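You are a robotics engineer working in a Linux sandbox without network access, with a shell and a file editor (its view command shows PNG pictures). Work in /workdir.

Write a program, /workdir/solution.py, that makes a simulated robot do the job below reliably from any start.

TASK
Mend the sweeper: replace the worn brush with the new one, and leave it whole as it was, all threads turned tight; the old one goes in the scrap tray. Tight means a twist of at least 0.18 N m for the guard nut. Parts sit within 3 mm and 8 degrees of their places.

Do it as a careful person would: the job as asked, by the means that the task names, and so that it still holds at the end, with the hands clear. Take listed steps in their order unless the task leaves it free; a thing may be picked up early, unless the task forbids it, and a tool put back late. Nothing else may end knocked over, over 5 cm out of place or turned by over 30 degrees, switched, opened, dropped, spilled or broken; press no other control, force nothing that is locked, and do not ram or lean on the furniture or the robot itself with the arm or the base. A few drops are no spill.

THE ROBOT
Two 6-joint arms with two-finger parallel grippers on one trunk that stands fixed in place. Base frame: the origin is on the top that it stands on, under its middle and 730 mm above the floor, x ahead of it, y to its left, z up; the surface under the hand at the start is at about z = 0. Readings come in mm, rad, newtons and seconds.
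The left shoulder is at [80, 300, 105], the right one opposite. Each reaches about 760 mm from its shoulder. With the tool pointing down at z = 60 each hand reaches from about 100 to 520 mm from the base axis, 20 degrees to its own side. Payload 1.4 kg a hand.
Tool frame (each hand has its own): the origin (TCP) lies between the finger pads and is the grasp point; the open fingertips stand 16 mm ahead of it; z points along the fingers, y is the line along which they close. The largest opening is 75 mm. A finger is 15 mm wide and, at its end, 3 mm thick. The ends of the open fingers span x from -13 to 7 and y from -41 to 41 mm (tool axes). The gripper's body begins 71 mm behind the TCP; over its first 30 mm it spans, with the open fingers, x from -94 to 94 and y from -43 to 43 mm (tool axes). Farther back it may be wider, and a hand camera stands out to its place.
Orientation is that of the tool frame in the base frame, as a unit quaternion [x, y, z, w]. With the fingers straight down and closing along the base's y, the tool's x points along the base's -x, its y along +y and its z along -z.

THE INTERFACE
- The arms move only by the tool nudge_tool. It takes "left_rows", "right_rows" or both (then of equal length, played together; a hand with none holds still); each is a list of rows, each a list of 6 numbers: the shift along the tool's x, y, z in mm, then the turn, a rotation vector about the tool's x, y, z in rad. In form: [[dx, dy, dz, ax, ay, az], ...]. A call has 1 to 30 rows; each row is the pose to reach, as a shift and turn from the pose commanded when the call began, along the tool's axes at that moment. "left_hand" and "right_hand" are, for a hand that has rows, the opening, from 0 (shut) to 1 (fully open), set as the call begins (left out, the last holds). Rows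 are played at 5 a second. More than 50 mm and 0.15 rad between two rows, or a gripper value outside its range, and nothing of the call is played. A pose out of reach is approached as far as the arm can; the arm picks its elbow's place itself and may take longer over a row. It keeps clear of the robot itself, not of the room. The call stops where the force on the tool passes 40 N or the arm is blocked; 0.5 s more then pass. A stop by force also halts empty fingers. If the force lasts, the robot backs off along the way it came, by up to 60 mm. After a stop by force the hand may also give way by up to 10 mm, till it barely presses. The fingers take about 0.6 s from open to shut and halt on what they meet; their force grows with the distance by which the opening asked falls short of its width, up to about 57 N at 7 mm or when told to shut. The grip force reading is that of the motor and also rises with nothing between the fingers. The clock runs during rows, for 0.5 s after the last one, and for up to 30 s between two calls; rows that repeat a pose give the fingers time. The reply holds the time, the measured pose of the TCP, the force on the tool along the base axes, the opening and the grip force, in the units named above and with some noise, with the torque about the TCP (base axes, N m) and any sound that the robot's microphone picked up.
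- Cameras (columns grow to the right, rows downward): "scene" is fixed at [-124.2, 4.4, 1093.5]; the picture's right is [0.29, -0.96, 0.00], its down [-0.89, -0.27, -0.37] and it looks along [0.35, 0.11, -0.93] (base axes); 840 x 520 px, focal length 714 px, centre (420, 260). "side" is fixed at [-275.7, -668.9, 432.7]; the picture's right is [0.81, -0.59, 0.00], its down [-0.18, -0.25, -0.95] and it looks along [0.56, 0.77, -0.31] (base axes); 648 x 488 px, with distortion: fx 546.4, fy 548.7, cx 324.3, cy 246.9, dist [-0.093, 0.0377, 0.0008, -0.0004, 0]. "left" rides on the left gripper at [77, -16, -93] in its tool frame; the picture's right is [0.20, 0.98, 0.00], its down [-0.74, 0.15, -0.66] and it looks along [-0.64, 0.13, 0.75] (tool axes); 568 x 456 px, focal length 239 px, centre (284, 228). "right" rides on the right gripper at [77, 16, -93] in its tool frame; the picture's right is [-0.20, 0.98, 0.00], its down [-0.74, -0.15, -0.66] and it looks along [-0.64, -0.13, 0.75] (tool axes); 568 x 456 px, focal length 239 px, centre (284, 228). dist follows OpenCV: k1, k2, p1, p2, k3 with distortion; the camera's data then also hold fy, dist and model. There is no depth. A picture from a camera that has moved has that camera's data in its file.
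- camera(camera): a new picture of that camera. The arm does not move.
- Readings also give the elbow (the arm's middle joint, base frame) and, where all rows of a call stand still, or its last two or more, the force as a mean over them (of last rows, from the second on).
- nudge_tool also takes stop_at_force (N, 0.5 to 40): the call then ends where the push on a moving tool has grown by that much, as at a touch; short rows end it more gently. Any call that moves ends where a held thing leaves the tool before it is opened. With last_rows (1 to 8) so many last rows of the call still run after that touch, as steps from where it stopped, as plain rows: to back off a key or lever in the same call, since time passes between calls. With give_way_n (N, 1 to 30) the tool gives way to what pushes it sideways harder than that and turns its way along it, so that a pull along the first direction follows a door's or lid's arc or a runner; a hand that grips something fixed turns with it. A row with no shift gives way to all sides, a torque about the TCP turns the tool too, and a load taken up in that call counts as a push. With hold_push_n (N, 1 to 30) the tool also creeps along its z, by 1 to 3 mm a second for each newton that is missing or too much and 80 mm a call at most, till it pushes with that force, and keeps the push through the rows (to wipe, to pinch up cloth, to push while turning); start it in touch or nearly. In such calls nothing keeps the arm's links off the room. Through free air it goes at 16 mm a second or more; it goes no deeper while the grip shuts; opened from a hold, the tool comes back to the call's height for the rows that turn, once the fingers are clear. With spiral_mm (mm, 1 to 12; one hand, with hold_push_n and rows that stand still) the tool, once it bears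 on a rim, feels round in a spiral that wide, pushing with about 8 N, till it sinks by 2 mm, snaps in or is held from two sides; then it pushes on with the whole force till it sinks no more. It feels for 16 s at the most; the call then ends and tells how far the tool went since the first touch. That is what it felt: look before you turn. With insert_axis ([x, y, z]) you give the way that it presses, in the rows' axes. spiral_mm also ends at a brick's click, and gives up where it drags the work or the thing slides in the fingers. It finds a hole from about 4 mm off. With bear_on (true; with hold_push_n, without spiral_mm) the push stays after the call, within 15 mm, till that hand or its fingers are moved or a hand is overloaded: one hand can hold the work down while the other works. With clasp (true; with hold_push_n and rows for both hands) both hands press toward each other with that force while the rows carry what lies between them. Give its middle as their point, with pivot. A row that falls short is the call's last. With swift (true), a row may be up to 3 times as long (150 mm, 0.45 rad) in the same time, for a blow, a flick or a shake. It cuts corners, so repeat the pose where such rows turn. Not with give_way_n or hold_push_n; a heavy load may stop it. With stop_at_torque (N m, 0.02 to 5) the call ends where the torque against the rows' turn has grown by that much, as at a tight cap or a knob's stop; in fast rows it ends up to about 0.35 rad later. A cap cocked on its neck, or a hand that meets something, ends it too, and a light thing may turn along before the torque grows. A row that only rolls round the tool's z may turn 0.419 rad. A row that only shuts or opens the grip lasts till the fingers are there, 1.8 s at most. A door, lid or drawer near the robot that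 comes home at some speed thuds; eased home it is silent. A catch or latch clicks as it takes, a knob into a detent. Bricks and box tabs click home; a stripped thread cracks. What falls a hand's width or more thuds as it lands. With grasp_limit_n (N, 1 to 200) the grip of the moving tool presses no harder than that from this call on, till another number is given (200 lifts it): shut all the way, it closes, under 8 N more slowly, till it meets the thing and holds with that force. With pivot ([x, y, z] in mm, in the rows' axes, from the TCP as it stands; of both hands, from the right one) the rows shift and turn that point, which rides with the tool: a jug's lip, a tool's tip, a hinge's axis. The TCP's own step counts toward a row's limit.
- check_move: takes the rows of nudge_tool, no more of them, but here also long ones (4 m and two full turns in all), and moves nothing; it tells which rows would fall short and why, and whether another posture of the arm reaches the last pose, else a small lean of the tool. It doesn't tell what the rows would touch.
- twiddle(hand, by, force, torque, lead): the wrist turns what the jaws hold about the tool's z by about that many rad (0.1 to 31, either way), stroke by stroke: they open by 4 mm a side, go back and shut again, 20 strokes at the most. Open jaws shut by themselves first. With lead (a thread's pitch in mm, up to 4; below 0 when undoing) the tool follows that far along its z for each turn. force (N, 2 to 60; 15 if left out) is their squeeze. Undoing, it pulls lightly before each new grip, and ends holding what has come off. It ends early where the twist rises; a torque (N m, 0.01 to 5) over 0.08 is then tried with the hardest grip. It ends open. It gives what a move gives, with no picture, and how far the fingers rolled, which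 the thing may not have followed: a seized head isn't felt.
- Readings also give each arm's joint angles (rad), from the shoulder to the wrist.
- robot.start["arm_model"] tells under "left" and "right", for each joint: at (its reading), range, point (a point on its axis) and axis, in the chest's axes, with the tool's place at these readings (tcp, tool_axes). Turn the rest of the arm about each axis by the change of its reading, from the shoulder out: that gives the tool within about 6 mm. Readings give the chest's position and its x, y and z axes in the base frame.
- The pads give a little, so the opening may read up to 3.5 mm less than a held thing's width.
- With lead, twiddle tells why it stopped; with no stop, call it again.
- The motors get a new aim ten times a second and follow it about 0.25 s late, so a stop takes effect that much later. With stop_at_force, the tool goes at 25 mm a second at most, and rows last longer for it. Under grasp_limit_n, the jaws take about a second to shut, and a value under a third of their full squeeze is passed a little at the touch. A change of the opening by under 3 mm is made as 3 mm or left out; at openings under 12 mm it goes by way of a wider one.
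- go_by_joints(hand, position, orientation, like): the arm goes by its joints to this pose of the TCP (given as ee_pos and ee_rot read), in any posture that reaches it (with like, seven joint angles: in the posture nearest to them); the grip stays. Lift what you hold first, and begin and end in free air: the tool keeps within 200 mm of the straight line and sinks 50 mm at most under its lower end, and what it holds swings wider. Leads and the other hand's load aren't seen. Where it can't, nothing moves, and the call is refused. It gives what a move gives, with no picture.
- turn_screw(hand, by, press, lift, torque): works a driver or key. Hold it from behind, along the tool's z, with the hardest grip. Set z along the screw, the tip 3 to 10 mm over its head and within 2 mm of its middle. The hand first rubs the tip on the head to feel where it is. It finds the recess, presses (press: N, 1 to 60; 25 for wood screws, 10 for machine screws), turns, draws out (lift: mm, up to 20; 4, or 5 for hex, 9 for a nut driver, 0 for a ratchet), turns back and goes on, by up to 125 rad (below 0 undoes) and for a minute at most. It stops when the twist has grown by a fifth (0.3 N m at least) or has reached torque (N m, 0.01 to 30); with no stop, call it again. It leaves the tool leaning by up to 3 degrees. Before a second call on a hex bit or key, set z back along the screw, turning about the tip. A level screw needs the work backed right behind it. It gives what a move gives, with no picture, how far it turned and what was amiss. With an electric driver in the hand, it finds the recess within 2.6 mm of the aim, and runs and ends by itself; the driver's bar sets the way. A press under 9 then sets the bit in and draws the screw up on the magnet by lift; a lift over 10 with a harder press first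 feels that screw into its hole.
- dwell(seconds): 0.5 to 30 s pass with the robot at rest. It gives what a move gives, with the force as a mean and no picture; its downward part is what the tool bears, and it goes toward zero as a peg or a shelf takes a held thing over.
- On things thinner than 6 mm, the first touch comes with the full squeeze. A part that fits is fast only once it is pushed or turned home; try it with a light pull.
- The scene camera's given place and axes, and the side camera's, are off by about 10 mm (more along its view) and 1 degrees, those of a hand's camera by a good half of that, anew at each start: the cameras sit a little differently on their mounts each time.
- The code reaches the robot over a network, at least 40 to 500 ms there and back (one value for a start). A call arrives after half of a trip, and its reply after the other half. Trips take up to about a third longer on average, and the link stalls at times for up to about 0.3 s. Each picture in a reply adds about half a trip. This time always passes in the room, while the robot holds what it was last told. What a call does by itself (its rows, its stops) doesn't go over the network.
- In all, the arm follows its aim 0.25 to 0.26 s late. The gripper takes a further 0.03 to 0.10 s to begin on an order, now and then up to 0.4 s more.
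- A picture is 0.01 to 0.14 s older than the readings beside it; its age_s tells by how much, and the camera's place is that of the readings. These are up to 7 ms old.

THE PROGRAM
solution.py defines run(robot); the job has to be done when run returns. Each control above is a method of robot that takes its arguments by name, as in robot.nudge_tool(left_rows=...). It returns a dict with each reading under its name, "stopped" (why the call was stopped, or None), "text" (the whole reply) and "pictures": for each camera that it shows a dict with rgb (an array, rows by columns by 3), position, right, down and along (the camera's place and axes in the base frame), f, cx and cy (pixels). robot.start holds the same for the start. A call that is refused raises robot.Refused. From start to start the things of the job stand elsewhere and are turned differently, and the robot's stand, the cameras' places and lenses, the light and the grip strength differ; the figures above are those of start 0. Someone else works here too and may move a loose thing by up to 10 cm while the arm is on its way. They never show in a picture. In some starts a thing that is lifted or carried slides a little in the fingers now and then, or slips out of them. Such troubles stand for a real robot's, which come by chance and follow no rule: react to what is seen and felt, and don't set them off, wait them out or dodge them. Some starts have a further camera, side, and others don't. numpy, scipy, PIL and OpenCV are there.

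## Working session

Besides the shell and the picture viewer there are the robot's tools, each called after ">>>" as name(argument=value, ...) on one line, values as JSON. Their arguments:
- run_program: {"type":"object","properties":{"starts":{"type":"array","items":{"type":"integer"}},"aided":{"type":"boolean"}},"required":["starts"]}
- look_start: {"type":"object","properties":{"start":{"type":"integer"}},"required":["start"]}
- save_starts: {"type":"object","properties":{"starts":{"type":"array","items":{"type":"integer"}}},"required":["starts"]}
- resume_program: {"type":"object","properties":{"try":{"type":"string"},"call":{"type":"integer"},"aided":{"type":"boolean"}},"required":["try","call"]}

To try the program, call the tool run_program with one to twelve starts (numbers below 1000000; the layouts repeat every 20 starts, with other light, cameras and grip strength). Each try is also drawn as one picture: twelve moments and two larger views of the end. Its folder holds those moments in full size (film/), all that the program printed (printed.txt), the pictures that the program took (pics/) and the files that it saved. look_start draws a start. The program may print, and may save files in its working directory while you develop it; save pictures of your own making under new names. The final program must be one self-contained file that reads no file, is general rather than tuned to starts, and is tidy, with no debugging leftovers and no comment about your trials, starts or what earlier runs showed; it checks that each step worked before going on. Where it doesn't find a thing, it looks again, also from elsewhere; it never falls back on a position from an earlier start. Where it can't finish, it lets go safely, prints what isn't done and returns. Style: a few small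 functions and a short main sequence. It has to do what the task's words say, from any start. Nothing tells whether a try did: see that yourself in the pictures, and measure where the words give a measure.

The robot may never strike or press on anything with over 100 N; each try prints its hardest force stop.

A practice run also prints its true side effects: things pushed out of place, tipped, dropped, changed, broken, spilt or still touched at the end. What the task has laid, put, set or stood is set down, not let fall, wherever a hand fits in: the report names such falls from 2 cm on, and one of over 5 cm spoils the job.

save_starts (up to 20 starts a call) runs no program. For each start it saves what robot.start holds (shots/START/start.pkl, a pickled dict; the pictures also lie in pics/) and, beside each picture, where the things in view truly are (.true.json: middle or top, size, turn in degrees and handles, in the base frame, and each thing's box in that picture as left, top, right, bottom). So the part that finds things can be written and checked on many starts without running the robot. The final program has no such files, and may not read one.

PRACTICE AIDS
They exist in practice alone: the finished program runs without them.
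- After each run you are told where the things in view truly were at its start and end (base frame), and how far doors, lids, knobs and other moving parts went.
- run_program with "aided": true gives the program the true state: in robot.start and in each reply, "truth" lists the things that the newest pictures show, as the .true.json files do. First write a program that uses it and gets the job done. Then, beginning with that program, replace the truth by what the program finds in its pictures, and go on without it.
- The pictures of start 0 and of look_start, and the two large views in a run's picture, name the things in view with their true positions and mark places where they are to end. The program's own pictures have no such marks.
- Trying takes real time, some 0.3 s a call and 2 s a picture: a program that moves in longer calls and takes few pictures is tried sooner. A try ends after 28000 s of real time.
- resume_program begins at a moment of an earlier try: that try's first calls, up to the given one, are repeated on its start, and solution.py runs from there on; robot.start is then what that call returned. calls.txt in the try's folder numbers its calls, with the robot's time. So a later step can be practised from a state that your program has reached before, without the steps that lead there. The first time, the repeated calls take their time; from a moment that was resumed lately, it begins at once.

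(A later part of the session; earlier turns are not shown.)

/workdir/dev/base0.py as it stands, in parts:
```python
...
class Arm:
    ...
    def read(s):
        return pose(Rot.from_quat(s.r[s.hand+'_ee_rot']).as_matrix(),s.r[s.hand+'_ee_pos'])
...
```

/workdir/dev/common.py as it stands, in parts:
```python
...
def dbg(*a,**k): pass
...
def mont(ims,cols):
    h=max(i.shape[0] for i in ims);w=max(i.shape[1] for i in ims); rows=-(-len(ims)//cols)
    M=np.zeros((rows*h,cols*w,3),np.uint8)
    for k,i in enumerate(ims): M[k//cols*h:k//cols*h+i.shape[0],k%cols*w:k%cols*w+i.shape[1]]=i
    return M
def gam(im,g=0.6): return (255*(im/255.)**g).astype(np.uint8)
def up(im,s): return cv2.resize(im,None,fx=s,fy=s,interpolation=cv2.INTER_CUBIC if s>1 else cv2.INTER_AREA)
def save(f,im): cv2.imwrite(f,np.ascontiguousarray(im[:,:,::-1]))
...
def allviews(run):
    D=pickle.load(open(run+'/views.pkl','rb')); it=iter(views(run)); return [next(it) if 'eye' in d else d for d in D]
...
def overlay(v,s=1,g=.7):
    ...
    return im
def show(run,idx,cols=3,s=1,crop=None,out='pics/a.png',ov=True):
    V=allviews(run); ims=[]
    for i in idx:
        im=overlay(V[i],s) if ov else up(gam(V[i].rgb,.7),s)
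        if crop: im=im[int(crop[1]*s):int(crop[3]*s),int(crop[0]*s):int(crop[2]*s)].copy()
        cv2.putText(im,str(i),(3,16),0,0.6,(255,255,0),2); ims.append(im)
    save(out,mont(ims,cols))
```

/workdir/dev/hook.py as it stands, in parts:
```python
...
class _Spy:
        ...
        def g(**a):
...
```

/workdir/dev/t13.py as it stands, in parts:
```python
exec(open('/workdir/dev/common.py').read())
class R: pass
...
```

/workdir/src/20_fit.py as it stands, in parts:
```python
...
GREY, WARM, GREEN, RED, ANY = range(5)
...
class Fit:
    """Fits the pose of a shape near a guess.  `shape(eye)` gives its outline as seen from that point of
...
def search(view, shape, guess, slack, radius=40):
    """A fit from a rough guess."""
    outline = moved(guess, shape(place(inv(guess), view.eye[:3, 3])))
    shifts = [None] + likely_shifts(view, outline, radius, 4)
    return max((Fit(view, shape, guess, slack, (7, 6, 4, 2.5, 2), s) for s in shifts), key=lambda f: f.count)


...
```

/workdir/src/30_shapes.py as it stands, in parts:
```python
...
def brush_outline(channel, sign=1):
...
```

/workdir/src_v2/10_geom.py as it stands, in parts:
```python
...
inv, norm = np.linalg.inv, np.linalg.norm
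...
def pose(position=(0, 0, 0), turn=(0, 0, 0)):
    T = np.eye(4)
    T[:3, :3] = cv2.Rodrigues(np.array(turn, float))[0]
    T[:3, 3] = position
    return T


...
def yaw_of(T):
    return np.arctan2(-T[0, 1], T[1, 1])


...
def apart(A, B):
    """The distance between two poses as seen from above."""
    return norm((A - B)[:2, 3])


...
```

```bash
cd /workdir && L(){ grep -v '^  \[' runs/011_start$1/dbg.txt | grep -v -E 'refit.*False|tint' | grep -B${4:-0} -A$3 -m1 "$2" | cut -c1-150; }; echo == 23; L 23 'worn brush wasn' 44 3; echo == 39; L 39 'something was' 6 9;  echo == 30; L 30 'worn brush slipped' 24;
```

```text
== 23
  settle [-0.1 -2.3  2.6] [0. 0. 0.]
look 32 l 268 0.96 surprise [-0.3 -0.4  0. ] [-0.   0.1 -0.1] at [ -0.4   9.  104.1]
  locate worn brush False
TROUBLE 191 the worn brush wasn't where it had been
look 33 l 281 0.91 surprise [-1.3 -1.5  0.4] [-0.2  0.  -0.2] at [-75.7  61.  169.7]
  refit worn brush True 113 0.78 [-8.   4.1  7.6] [3.7 0.  3.5] at [-8.6  4.5 74.1] [ 3.8 -0.   3.4]
  refit worn brush True 113 0.78 [-8.6  4.5  7.4] [3.8 0.  3.4] at [-8.6  4.5 74.1] [3.8 0.  3.4]
  refit worn brush True 113 0.78 [ 5.6 -1.4 -8.6] [-3.6  0.  -0.8] at [-13.8   1.5  80.4] [-3.6  0.1 -2.7]
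  refit worn brush True 84 0.61 [  4.8 -10.  -10.6] [ 0.1 -0.   2.2] at [-12.5  63.3  78.4] [ 0.1 -0.   0.2]
  locate worn brush [-13.8   1.5  80.4] [-3.6  0.1 -2.7]
grip worn brush [(np.float64(0.33), 'l', '[ 0.   5.5 10.4] [119.3 119.3 -15.7]')]
look 34 l 278 0.93 surprise [ 0.6  0.7 -0.2] [ 0.2 -0.2 -0. ] at [-15.9   9.1 143.1]
  refit worn brush True 133 0.81 [ 13.    1.1 -12.8] [ 4.3 -0.   2.8] at [-0.8  1.2 67.6] [0.7 0.  0.1]
  locate worn brush [-0.8  1.2 67.6] [0.7 0.  0.1]
look 35 l 312 0.96 surprise [ 0.3  0.6 -0.7] [0.1 0.1 0.2] at [ -0.4   6.7 124.1]
  refit worn brush True 114 0.79 [ 0.1 -0.1 -0.3] [0.1 0.  0. ] at [-0.7  1.  67.3] [0.8 0.  0.2]
  locate worn brush [-0.7  1.  67.3] [0.8 0.  0.2]
  settle [ 0.3 -2.3  1.1] [-0.  -1.4  1.6]
look 36 l 289 0.97 surprise [-0.2 -0.1  0.6] [ 0.  -0.  -0.2] at [ -2.5   7.3 108. ]
  refit worn brush True 112 0.73 [0.  0.2 0.1] [-0. -0. -0.] at [-0.7  1.2 67.4] [0.8 0.  0.2]
  locate worn brush [-0.7  1.2 67.4] [0.8 0.  0.2]
pick worn brush 32.6 54.5 [ 0.5  0.4 -1.2] [-0.1  0.5 -0. ]
look 37 l 230 0.97 surprise [ 0.6  0.8 -0.5] [-0.1  0.1  0.2] at [-1.9  7.3 78.8]
held 71 0.62 [-0.1 -1.2 -0.4] [-0.6  0.  -0.2]
  TRUE [('worn brush', [400.0, 41.0, 103.0], -90.0, 11)]
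  TRUE [('worn brush', [399.0, 42.0, 134.0], -90.0, 11)]
  TRUE [('worn brush', [377.0, 286.0, 140.0], -89.0, 7)]
  TRUE [('worn brush', [481.0, 283.0, 17.0], -113.0, 76)]
  TRUE [('worn brush', [476.0, 285.0, 17.0], -113.0, 95)]
TROUBLE 211 the worn brush slipped out (forced at 11/16)
look 38 l 207 0.92 surprise [ 1.8 -2.6 -0.3] [-0.8 -0.6 -0.4] at [-145.5  273.8  173.1]
  locate worn brush False
look 39 l 277 0.9 surprise [-0.1  1.7 -0.1] [-0.3 -0.   0.3] at [-185.   253.9  173.2]
  refit worn brush True 41 0.48 [ 3.9 12.5  5.5] [-4.2 -0.   2.1] at [ 85.1 334.3  22.5] [ -4.1   1.2 -31.8]
  locate worn brush [ 85.1 334.3  22.5] [ -4.1   1.2 -31.8]
grip worn brush [(np.float64(0.46), 'l', '[-0.  -5.5 10.4] [-119.3  119.3   15.7]')]
look 40 l 0 0.0 surprise [0. 0. 0.] [-0.  0.  0.] at [ 81.7 331.9  91.2]
  refit worn brush True 44 0.5 [ 2.8  1.  -0.1] [-1.5  0.   2.2] at [ 99.4 271.6  16.9] [-1.5  0.   0.3]
  locate worn brush [ 99.4 271.6  16.9] [-1.5  0.   0.3]
TROUBLE 218 the worn brush wasn't where it had been
grip worn brush [(np.float64(0.43), 'l', '[ 0.   5.5 10.4] [119.3 119.3 -15.7]')]
look 41 l 81 0.85 surprise [ 1.1 -0.3 -0.6] [ 0.5  0.2 -0.1] at [ 96.6 281.6  74.1]
  refit worn brush True 90 0.55 [ 2.7  5.9 -4.6] [-0.6  0.  -1.5] at [103.  244.   12.4] [-0.6 -0.   0.5]
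  refit worn brush True 57 0.57 [-0.5 -7.5  1.7] [-3.7  0.   1.3] at [ 99.8 301.1  18.7] [-3.7  0.1 -0.6]
  locate worn brush [ 99.8 301.1  18.7] [-3.7  0.1 -0.6]
look 42 l 111 0.68 surprise [ 2.  -1.8  1.8] [ 0.3 -0.2 -0.5] at [ 95.7 310.   80.9]
  refit worn brush True 72 0.5 [ 0.5 -2.6  3.5] [-0.4  0.  -1.6] at [100.9 264.4  20.5] [-0.4 -0.   0.4]
  refit worn brush True 49 0.67 [-0.9 -0.6  6.1] [5.9 0.  2.3] at [141.2 -59.3  95.1] [ 5.6  2.4 48.3]
== 39
  TRUE [('guard nut', [400.0, 36.0, 106.0], -11.0, 0)]
  TRUE [('guard nut', [275.0, 1.0, 102.0], -107.0, 1)]
  TRUE [('guard nut', [274.0, 1.0, 84.0], -107.0, 1)]
look 6 l 214 0.96 surprise [ 0.2  1.  -1.1] [0.2 0.1 0.1] at [-128.    63.9   99.2]
  load left nut 6 0.13 [-0.  0.  0.] | 38 [  1.5 -14.1   7.5] [-4.8  0.   0. ] at [-125.    60.4   85.2] [  -0.    -0.  -149.8]
  SLID
  TRUE [('guard nut', [280.0, -13.0, 79.0], -108.0, 5)]
  lower True [0.5 0.4 0.1]
set left nut [0.8 1.6 8.6] [-0.2  0.1 -0.1]
TROUBLE 60 something was in the way of the left nut
look 7 l 227 0.93 surprise [-1.4 -0.5  0.3] [-0.1  0.1 -0.3] at [-121.1   52.4   92.9]
  load left nut 41 0.82 [0.2 0.1 0.1] | 45 [-1.1 10.4 -6.3] [ 1.5 -0.   0. ] at [-127.7   58.2   87.1] [  -0.    -0.  -150.4]
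  lower True [0.1 0.1 0. ]
set left nut [0.3 1.2 8.9] [ 0.  -0.1 -0.1]
TROUBLE 64 something was in the way of the left nut
  lower True [0.3 0.1 0. ]
== 30
TROUBLE 162 the worn brush slipped out (forced at 3/17)
look 26 l 191 0.79 surprise [-1.8 -0.6  0.6] [-0.3 -0.1  0. ] at [-79.4 171.7 167. ]
  refit worn brush True 70 0.64 [ 3.7  7.2 -3. ] [9.3 0.  2. ] at [15.2 57.5 86. ] [  8.9  -3.2 -37.3]
  refit worn brush True 61 0.5 [ 2.2  7.2 -9.8] [ 0.3 -0.   2.5] at [-32.1   4.5  79.2] [  0.3  -0.1 -48.9]
  locate worn brush [15.2 57.5 86. ] [  8.9  -3.2 -37.3]
grip worn brush [(np.float64(0.4), 'l', '[ 0.   5.5 10.4] [119.3 119.3 -15.7]')]
look 27 l 240 0.84 surprise [ 2.8  1.4 -0.7] [ 0.3 -0.1  0.3] at [ 15.4  67.  148.1]
  refit worn brush True 80 0.49 [ 0.4  3.6 -3.5] [10.2 -0.   5.3] at [19.5 60.3 85.5] [  9.9  -2.8 -26. ]
  refit worn brush True 50 0.56 [ -2.3 -15.2   4.4] [5.3 0.  0.5] at [ 42.3 106.2  93.4] [  5.2  -1.3 -26.9]
  locate worn brush [ 42.3 106.2  93.4] [  5.2  -1.3 -26.9]
TROUBLE 166 the worn brush wasn't where it had been
grip worn brush [(np.float64(0.4), 'l', '[ 0.   5.5 10.4] [119.3 119.3 -15.7]')]
look 28 l 217 0.82 surprise [-0.5 -1.3 -0.2] [-0.   0.1 -0.2] at [ 43.5 112.8 148.7]
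  refit worn brush True 68 0.57 [-1.  -8.2 -2.8] [3.3 0.  0.4] at [ 7.9 43.3 86.2] [  3.2  -0.9 -31. ]
  locate worn brush [ 7.9 43.3 86.2] [  3.2  -0.9 -31. ]
TROUBLE 168 the worn brush wasn't where it had been
grip worn brush [(np.float64(0.4), 'l', '[ 0.   5.5 10.4] [119.3 119.3 -15.7]')]
look 29 l 260 0.84 surprise [0.4 1.2 0.5] [ 0.1 -0.1  0.2] at [  6.2  53.8 150.1]
  refit worn brush True 84 0.51 [ 2.5  5.4 -4.3] [3.9 0.  3.8] at [12.9 46.8 82.2] [  6.9  -2.  -27.1]
  locate worn brush [12.9 46.8 82.2] [  6.9  -2.  -27.1]
  settle [ 0.1 -2.3 -1.6] [0. 0. 0.]
look 30 l 243 0.87 surprise [-1.  -1.   0.2] [-0.1  0.2 -0.3] at [ 12.   54.2 124.3]
  refit worn brush True 111 0.79 [ 0.1  2.  -0.2] [9.3 0.  1.5] at [13.9 48.6 82.3] [ 16.   -4.3 -25.5]
  locate worn brush [13.9 48.6 82.3] [ 16.   -4.3 -25.5]
pick worn brush 32.8 52.1 [ 1.  -1.5  5.4] [0.4 0.4 0. ]
```

```bash
cd /workdir && cat > dev/t14.py <<'E'
exec(open('/workdir/dev/common.py').read())
ims=[]
for s,i in ((39,6),(23,32),(23,39),(23,41),(30,27),(20,9)):
    v=allviews(f'runs/011_start{s}')[i]; im=overlay(v,0.9); cv2.putText(im,f'{s}:{i}',(3,16),0,0.6,(255,255,0),2); ims.append(im)
save('pics/a.png',mont(ims,3))
E
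python3 dev/t14.py; grep -v '^  \[' runs/011_start23/dbg.txt | grep -A7 '^look 32' | cut -c1-150;  grep -B6 -A3 '^look 6 ' runs/011_start39/dbg.txt | cut -c1-250
```

```text
look 32 l 268 0.96 surprise [-0.3 -0.4  0. ] [-0.   0.1 -0.1] at [ -0.4   9.  104.1]
    tint 31 63
  refit worn brush False 120 0.75 [ 0.   0.1 -0. ] [0. 0. 0.] at [-0.5  0.5 66.5] [ 0.1 -0.  -0.1]
    tint 31 63
  refit worn brush False 119 0.74 [-0.5  0.5 -0.2] [ 0.1 -0.  -0.1] at [-0.5  0.5 66.5] [ 0.1 -0.  -0.1]
  locate worn brush False
TROUBLE 191 the worn brush wasn't where it had been
look 33 l 281 0.91 surprise [-1.3 -1.5  0.4] [-0.2  0.  -0.2] at [-75.7  61.  169.7]
  TRUE [('guard nut', [400.0, 36.0, 106.0], -11.0, 0)]
  [56] {'left_rows': '16x[113.1, 52.84, -36.68, 0.44, 0.01, 1.6]'} t=167.2 p=[273.0, 0.9, 119.3] F=[0.5, -1.2, 0.3] M=[-0.03, -0.02, 0.03] w=24.2 g=49.0 left joints allow a turn about the tool's z of: [2.094, -2.094]
  TRUE [('guard nut', [275.0, 1.0, 102.0], -107.0, 1)]
  [57] {'left_rows': '3x[5.08, -0.27, 19.34, -0.0, -0.0, -0.0]'} t=168.7 p=[272.6, 1.1, 100.9] F=[0.3, -0.8, -0.6] M=[0.01, 0.01, 0.03] w=24.2 g=50.1 left joints allow a turn about the tool's z of: [2.094, -2.094]
  TRUE [('guard nut', [274.0, 1.0, 84.0], -107.0, 1)]
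  [58] {'camera': 'left'}
look 6 l 214 0.96 surprise [ 0.2  1.  -1.1] [0.2 0.1 0.1] at [-128.    63.9   99.2]
  load left nut 6 0.13 [-0.  0.  0.] | 38 [  1.5 -14.1   7.5] [-4.8  0.   0. ] at [-125.    60.4   85.2] [  -0.    -0.  -149.8]
  SLID
  [59] {'left_rows': '12x[-12.49, 0.11, 9.1, 0.0, -0.09, 0.0]'} t=172.6 p=[279.2, -11.6, 95.7] F=[0.6, 0.7, 0.0] M=[-0.01, 0.0, 0.04] w=24.2 g=49.5 left joints allow a turn about the tool's z of: [2.094, -2.094]
```

View /workdir/pics/a.png

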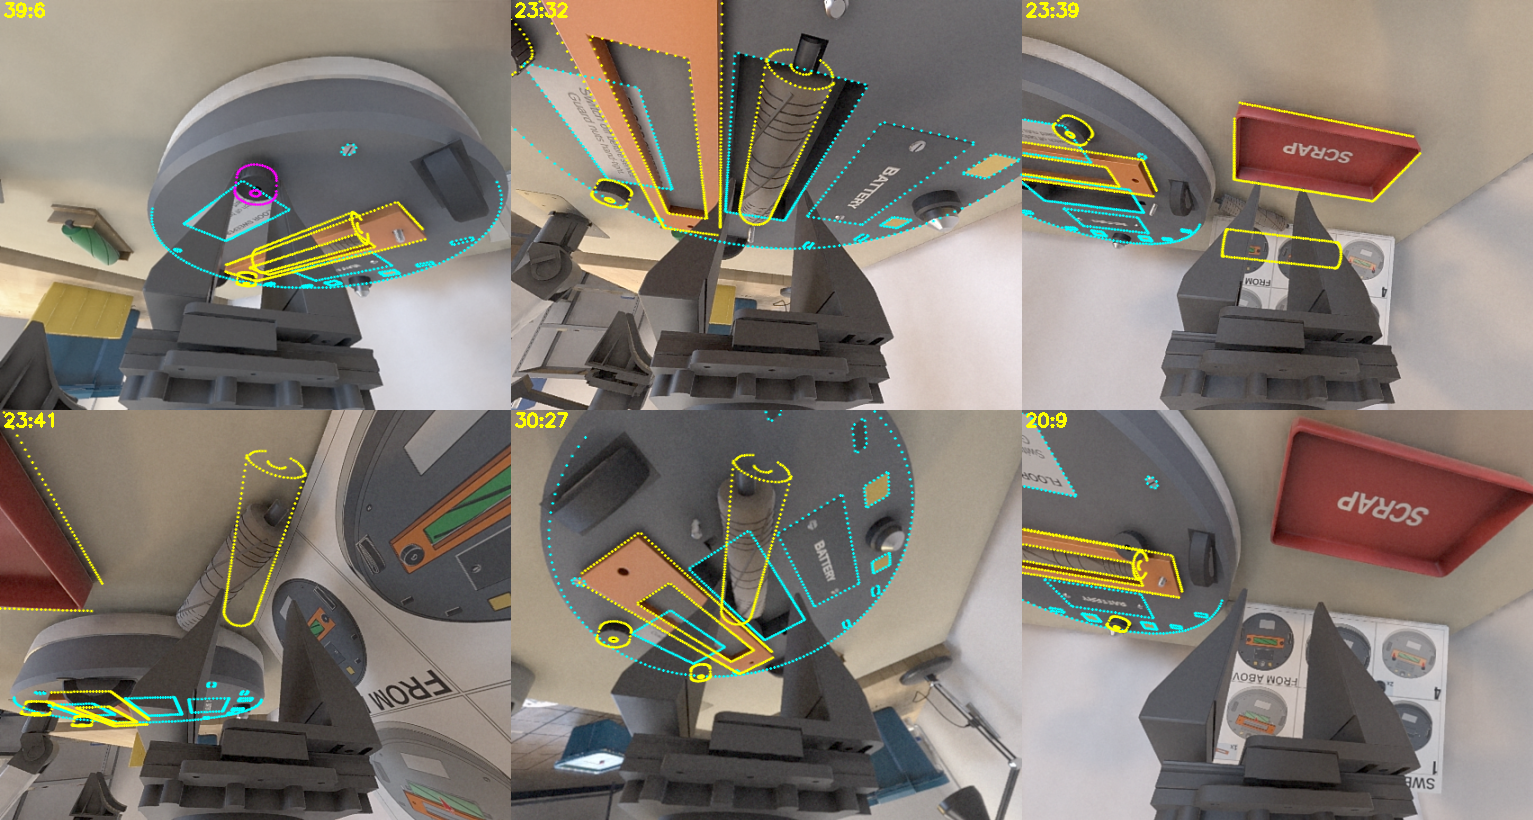

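```bash
cd /workdir && cat > dev/t14.py <<'E'
exec(open('/workdir/dev/common.py').read())
V=allviews('runs/011_start39'); ims=[]
for i in (6,7,8):
    v=V[i]; ims.append(up(gam(v.rgb,.6),4)[560:1000,880:1400]); ims.append(overlay(v,4,.6)[560:1000,880:1400])
save('pics/a.png',mont(ims[::2]+ims[1::2],3))
E
python3 dev/t14.py; grep -h 'load .* nut' runs/01[01]_start*/dbg.txt | awk '{print $5}' | sort -n | awk '{a[NR]=$1} END{print NR,a[1],a[2],a[3],a[4],a[5],a[int(NR*.05)],a[int(NR*.2)],a[int(NR/2)]}'; grep -h -B1 SLID runs/01[01]_start*/dbg.txt | grep load | cut -c1-90 | sort | head -50
```

```text
150 0.04 0.04 0.06 0.06 0.08 0.09 0.81 0.98
  load guard 104 0.44 [ 0.1 -0.5 -0.1] | 184 [ 0.   0.1 -0.1] [2.5 0.  0. ] at [  0.2   0.
  load guard 138 0.59 [ 0.  -0.3  0.2] | 186 [-0.1  0.2 -0.1] [2.1 0.  0.1] at [-2.3 -1.3 
  load left nut 2 0.04 [-0. -0. -0.] | 44 [ 0.2 -2.6 -1.5] [-2.1  0.   0. ] at [-125.6   6
  load left nut 29 0.6 [ 0.3 -0.5 -0.3] | 39 [ 0.1 -0.6 -0.9] [0.2 0.  0. ] at [-128.    6
  load left nut 4 0.09 [0.1 0.  0. ] | 42 [ 0.2 -2.8 -2.8] [-0.7  0.  -0. ] at [-125.    6
  load left nut 5 0.1 [ 0.1 -0.1 -0.1] | 43 [ 0.2 -2.  -0.2] [ 0.7  0.  -0. ] at [-126.5  
  load left nut 5 0.1 [-0.1 -0.1 -0. ] | 38 [ 0.2 -2.5 -1.7] [-1.1  0.  -0. ] at [-125.4  
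  load left nut 5 0.11 [0. 0. 0.] | 44 [-0.  -0.4 -3.4] [ 1.1 -0.   0. ] at [-124.9   61.9
  load left nut 6 0.13 [-0.  0.  0.] | 38 [  1.5 -14.1   7.5] [-4.8  0.   0. ] at [-125.  
  load left nut 7 0.15 [ 0.  -0.1 -0. ] | 38 [-0.  -0.  -2.5] [-0.8  0.  -0. ] at [-127.1 
  load left nut 8 0.17 [-0. -0. -0.] | 42 [ 0.3 -2.4 -1.2] [-1.6  0.   0. ] at [-124.6   6
  load new brush 54 0.45 [ 0.1 -0.2 -0. ] | 91 [ 0.1 -0.  -0.1] [ 2.  -0.   0.2] at [ 0.6 
  load new brush 61 0.53 [-0.1  0.   0.1] | 73 [0.  0.5 0.9] [ 0.1  0.  -0.2] at [ 0.3 -1.
  load new brush 65 0.59 [-0.1 -0.   0.2] | 102 [ 0.1  3.7 -0.1] [-0.4  0.  -0.2] at [ 1.9
  load new brush 69 0.6 [ 0.1 -0.2 -0.2] | 75 [ 0.5  0.2 -0.8] [ 0.3 -0.  -0.3] at [ 0.  -
  load new brush 72 0.61 [ 0.1 -0.   0.1] | 82 [ 0.  -0.6  0.9] [-0.3 -0.  -0.2] at [ 0.5 
  load new brush 72 0.61 [ 0.1 -0.  -0.1] | 79 [ 0.5  0.2 -0.4] [ 0.2  0.  -0.4] at [-0.1 
  load new brush 77 0.62 [ 0.1 -0.  -0. ] | 84 [ 0.3  0.1 -0.3] [ 0.2 -0.  -0.1] at [ 0.1 
  load new brush 78 0.67 [ 0.  -0.3  0.1] | 88 [-0.2 -1.   1.5] [ 0.  -0.  -0.2] at [ 0.9 
  load new brush 88 0.76 [ 0.2 -0.2  0.1] | 96 [-0.1 -0.5  0.9] [ 0.1 -0.   0.2] at [ 0.8 
  load new brush 90 0.75 [ 0.1 -0.1  0.1] | 100 [-0.1 -0.6  1.3] [-0.1 -0.   0.1] at [-1.4
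  load new brush 94 0.76 [ 0.1 -0.1  0.1] | 102 [-0.  -0.2  0.5] [-0.   0.   0.4] at [-1.2
  load right nut 10 0.21 [-0.2  0.3  0.1] | 39 [ 0.1 -1.5  2.7] [-0.3  0.   0. ] at [-124.
  load right nut 11 0.24 [-0.  -0.4 -0.2] | 38 [ 0.1 -1.8 -0.1] [ 0. -0. -0.] at [-126.4  
  load right nut 2 0.04 [-0. -0. -0.] | 39 [-0.2 -5.   0.8] [-1.8 -0.  -0. ] at [-123.6  -
  load right nut 3 0.06 [-0. -0. -0.] | 39 [ 0.  -2.8 -0.6] [-1.2 -0.   0. ] at [-123.3  -
  load right nut 3 0.06 [-0. -0. -0.] | 43 [ 0.  -1.4 -1.6] [-1.5 -0.   0. ] at [-124.5  -
  load right nut 4 0.08 [ 0.1 -0.1 -0. ] | 36 [-0.  -5.3  1.1] [-1.5 -0.  -0. ] at [-124.1
  load right nut 4 0.09 [-0.   0.1  0.1] | 39 [ 0.   3.2 -0.6] [ 0.5 -0.   0. ] at [-126.3
  load right nut 6 0.12 [-0.  -0.1 -0. ] | 35 [ 0.1 -1.9 -0.7] [ 0.5 -0.  -0. ] at [-126.6
  load right nut 6 0.12 [-0.1 -0.1 -0. ] | 40 [ 0.  -2.6 -0.3] [ 0.2  0.  -0. ] at [-124.7
  load right nut 8 0.17 [0. 0. 0.] | 36 [0.1 0.2 3.1] [1. 0. 0.] at [-127.5  -61.5   83.6]
  load worn brush 42 0.36 [-0.6  0.  -0.2] | 73 [ -0.6 -11.1  -2. ] [ 2.7 -0.1  1. ] at [-
  load worn brush 61 0.54 [ 0.  -0.2  0.1] | 72 [-0.1 -0.2  0.2] [-0.   0.   0.4] at [-90.
  load worn brush 7 0.06 [-0.1 -0.1  0. ] | 81 [ -0.4 -21.2  -8.4] [ 4.1 -0.   0.8] at [-8
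  load worn brush 71 0.63 [ 0.1 -0.1  0. ] | 81 [ 0.  -0.5  0.2] [-1.4 -0.  -0.1] at [-91.
  load worn brush 81 0.7 [-0.1 -0.1  0. ] | 99 [-0.4  0.1 -1.3] [-0.8  0.   0.3] at [-84.1
  load worn brush 81 0.71 [-0.4  0.3 -0.2] | 89 [ 0.3 -0.5 -2.9] [ 0.4 -0.   0.4] at [-134
  load worn brush 86 0.74 [-0.3 -0.  -0. ] | 93 [-0.2 -0.1 -0.6] [ 0.2 -0.   0.1] at [-88.
```

View /workdir/pics/a.png

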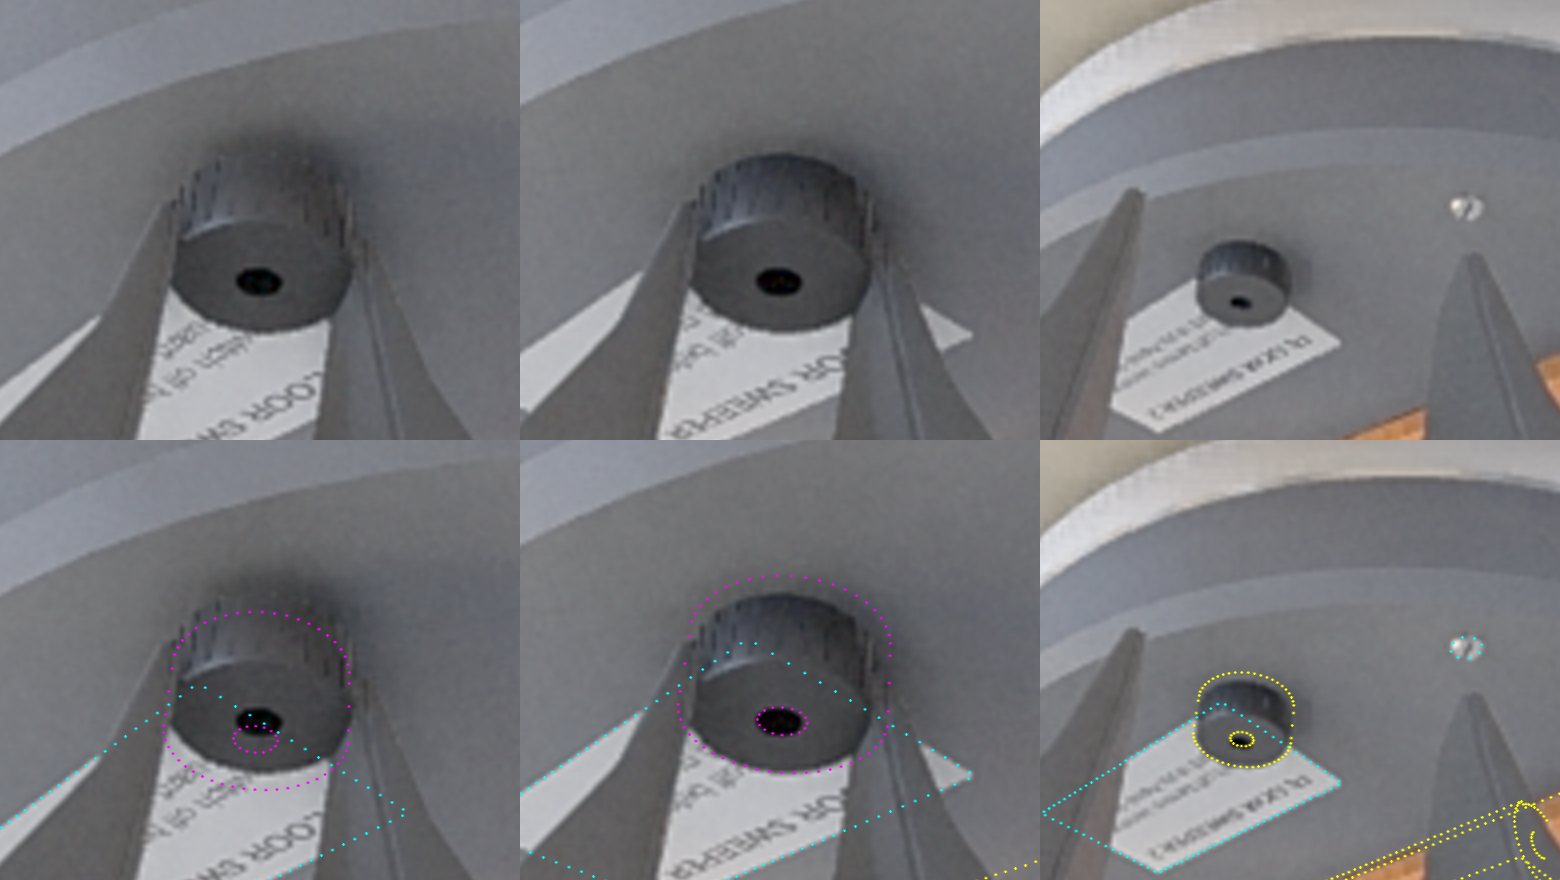

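```bash
cd /workdir && cat >> dev/common.py <<'E'
import re,ast
def truths(run):
    """look index -> latest truth per name (from the TRUE lines)"""
    cur={}; out={}
    for l in open(run+'/dbg.txt'):
        if l.startswith('  TRUE'):
            for n,c,y,t in ast.literal_eval(l[7:]): cur[n]=(np.array(c),y,t)
        m=re.match(r'look (\d+) ',l)
        if m: out[int(m.group(1))]=dict(cur)
    return out
E
cat > dev/t15.py <<'E'
exec(open('/workdir/dev/common.py').read())
import copy,time
sh=brush_outline(ANY)
def variants(v):
    out={'raw':v}
    for name,im in (('med5',cv2.medianBlur(v.rgb,5)),('med7',cv2.medianBlur(v.rgb,7)),('close',cv2.morphologyEx(cv2.GaussianBlur(v.rgb,(0,0),0.7),cv2.MORPH_CLOSE,np.ones((4+1,4+1),np.uint8)))):
        w=copy.copy(v); w.smooth=cv2.GaussianBlur(im.astype(np.float32),(0,0),0.6); out[name]=w
    return out
rng=np.random.default_rng(0); res={}
for run in sorted(glob.glob('runs/01[01]_start*')):
    V=allviews(run); TT=truths(run)
    for i,v in enumerate(V):
        if isinstance(v,dict) or v.d['closed'] or v.d['load'] or v.name!='left' or 'worn brush' not in TT[i]: continue
        c,y,t=TT[i]['worn brush']; S=v.d['S']; St=TT[i]['upturned sweeper'][0]
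        T=pose(c+(S[:3,3]-St)*[1,1,0],np.radians(y+90)*Z+yaw_of(S)*Z)
        if apart(T,v.tool)>120 or 68<c[2]<87: continue
        where='well' if abs(c[2]-66)<3 else 'deck' if c[2]>80 else 'tray' if c[2]>19 else 'table'
        for name,w in variants(v).items():
            f=search(w,sh,T,[8,8,6,.08,1e-4,.08],24)
            ok=norm(f.pose[:3,3]-T[:3,3])<14
            r=res.setdefault((where,name),dict(pos=[],neg=[])); r['pos'].append(f.share if ok else -f.share)
            best=0
            for k in range(6):
                G=T@pose(rng.normal(0,1,3)*[8,30,5],rng.normal(0,1,3)*[.15,0,.3]); g=Fit(w,sh,G,[8,8,6,.08,1e-4,.08],(9,6,4,2.5,2))
                if norm(g.pose[:3,3]-f.pose[:3,3])>15 and g.count>40: best=max(best,g.share)
            r['neg'].append(best)
for k in sorted(res): r=res[k]; print(k,len(r['pos']),'pos',np.percentile(r['pos'],[0,10,25,50]).round(2),'neg',np.percentile(r['neg'],[50,75,90,100]).round(2))
E
time python3 dev/t15.py; for s in runs/01[01]_start*; do grep -v '^  \[' $s/dbg.txt | grep -B3 -A3 -E 'load worn brush (7 0.06|42 0.36)' | cut -c1-160; done
```

```text
('deck', 'close') 9 pos [0.52 0.52 0.56 0.7 ] neg [0.   0.35 0.47 0.64]
('deck', 'med5') 9 pos [0.52 0.6  0.65 0.7 ] neg [0.   0.44 0.59 0.61]
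('deck', 'med7') 9 pos [0.52 0.57 0.64 0.66] neg [0.41 0.53 0.57 0.59]
('deck', 'raw') 9 pos [0.58 0.62 0.64 0.73] neg [0.   0.4  0.7  0.74]
('table', 'close') 23 pos [-0.56  0.52  0.55  0.59] neg [0.   0.29 0.44 0.59]
('table', 'med5') 23 pos [0.42 0.5  0.61 0.63] neg [0.   0.36 0.4  0.55]
('table', 'med7') 23 pos [0.37 0.45 0.52 0.56] neg [0.25 0.4  0.54 0.58]
('table', 'raw') 23 pos [0.56 0.61 0.67 0.71] neg [0.4  0.56 0.62 0.83]
('tray', 'close') 35 pos [-0.88  0.41  0.5   0.84] neg [0.   0.47 0.63 0.74]
('tray', 'med5') 35 pos [-0.86  0.25  0.48  0.82] neg [0.   0.42 0.58 0.7 ]
('tray', 'med7') 35 pos [-0.84  0.26  0.48  0.8 ] neg [0.   0.4  0.53 0.76]
('tray', 'raw') 35 pos [-0.85  0.44  0.53  0.85] neg [0.33 0.5  0.67 0.77]
('well', 'close') 83 pos [-0.69  0.58  0.65  0.78] neg [0.36 0.49 0.62 0.79]
('well', 'med5') 83 pos [-0.7   0.56  0.66  0.76] neg [0.34 0.47 0.53 0.71]
('well', 'med7') 83 pos [-0.69  0.52  0.61  0.73] neg [0.36 0.49 0.62 0.76]
('well', 'raw') 83 pos [-0.72  0.62  0.68  0.77] neg [0.43 0.56 0.72 0.89]
  TRUE [('worn brush', [264.0, 298.0, 129.0], -89.0, 17)]
  TRUE [('worn brush', [263.0, 298.0, 96.0], -89.0, 17)]
look 35 l 18 0.82 surprise [-0.1 -1.   1.9] [ 0.7 -0.3 -0.1] at [-90.4 326.  111.4]
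  load worn brush 42 0.36 [-0.6  0.  -0.2] | 73 [ -0.6 -11.1  -2. ] [ 2.7 -0.1  1. ] at [-88.7 320.8 100.4] [0.  0.  0.3]
  SLID
  refit scrap tray True 89 0.66 [-3.2  0.6  0.7] [-0.2 -1.1  0.1] at [-91.3 321.2  15.2] [-0.4  1.   0.2]
  locate scrap tray [-91.3 321.2  15.2] [-0.4  1.   0.2]
  TRUE [('worn brush', [311.0, 239.0, 92.0], -90.0, 15)]
  TRUE [('worn brush', [311.0, 239.0, 39.0], -90.0, 15)]
look 47 l 0 0.0 surprise [0. 0. 0.] [-0.  0.  0.] at [-88.6 324.3  59.7]
  load worn brush 7 0.06 [-0.1 -0.1  0. ] | 81 [ -0.4 -21.2  -8.4] [ 4.1 -0.   0.8] at [-88.4 318.7  46.9] [ 0.   0.  -0.6]
  SLID
  TRUE [('worn brush', [310.0, 261.0, 44.0], -91.0, 14)]
  TRUE [('worn brush', [311.0, 260.0, 21.0], -91.0, 14)]
real	1m42.876s
user	1m41.441s
sys	0m1.575s
```

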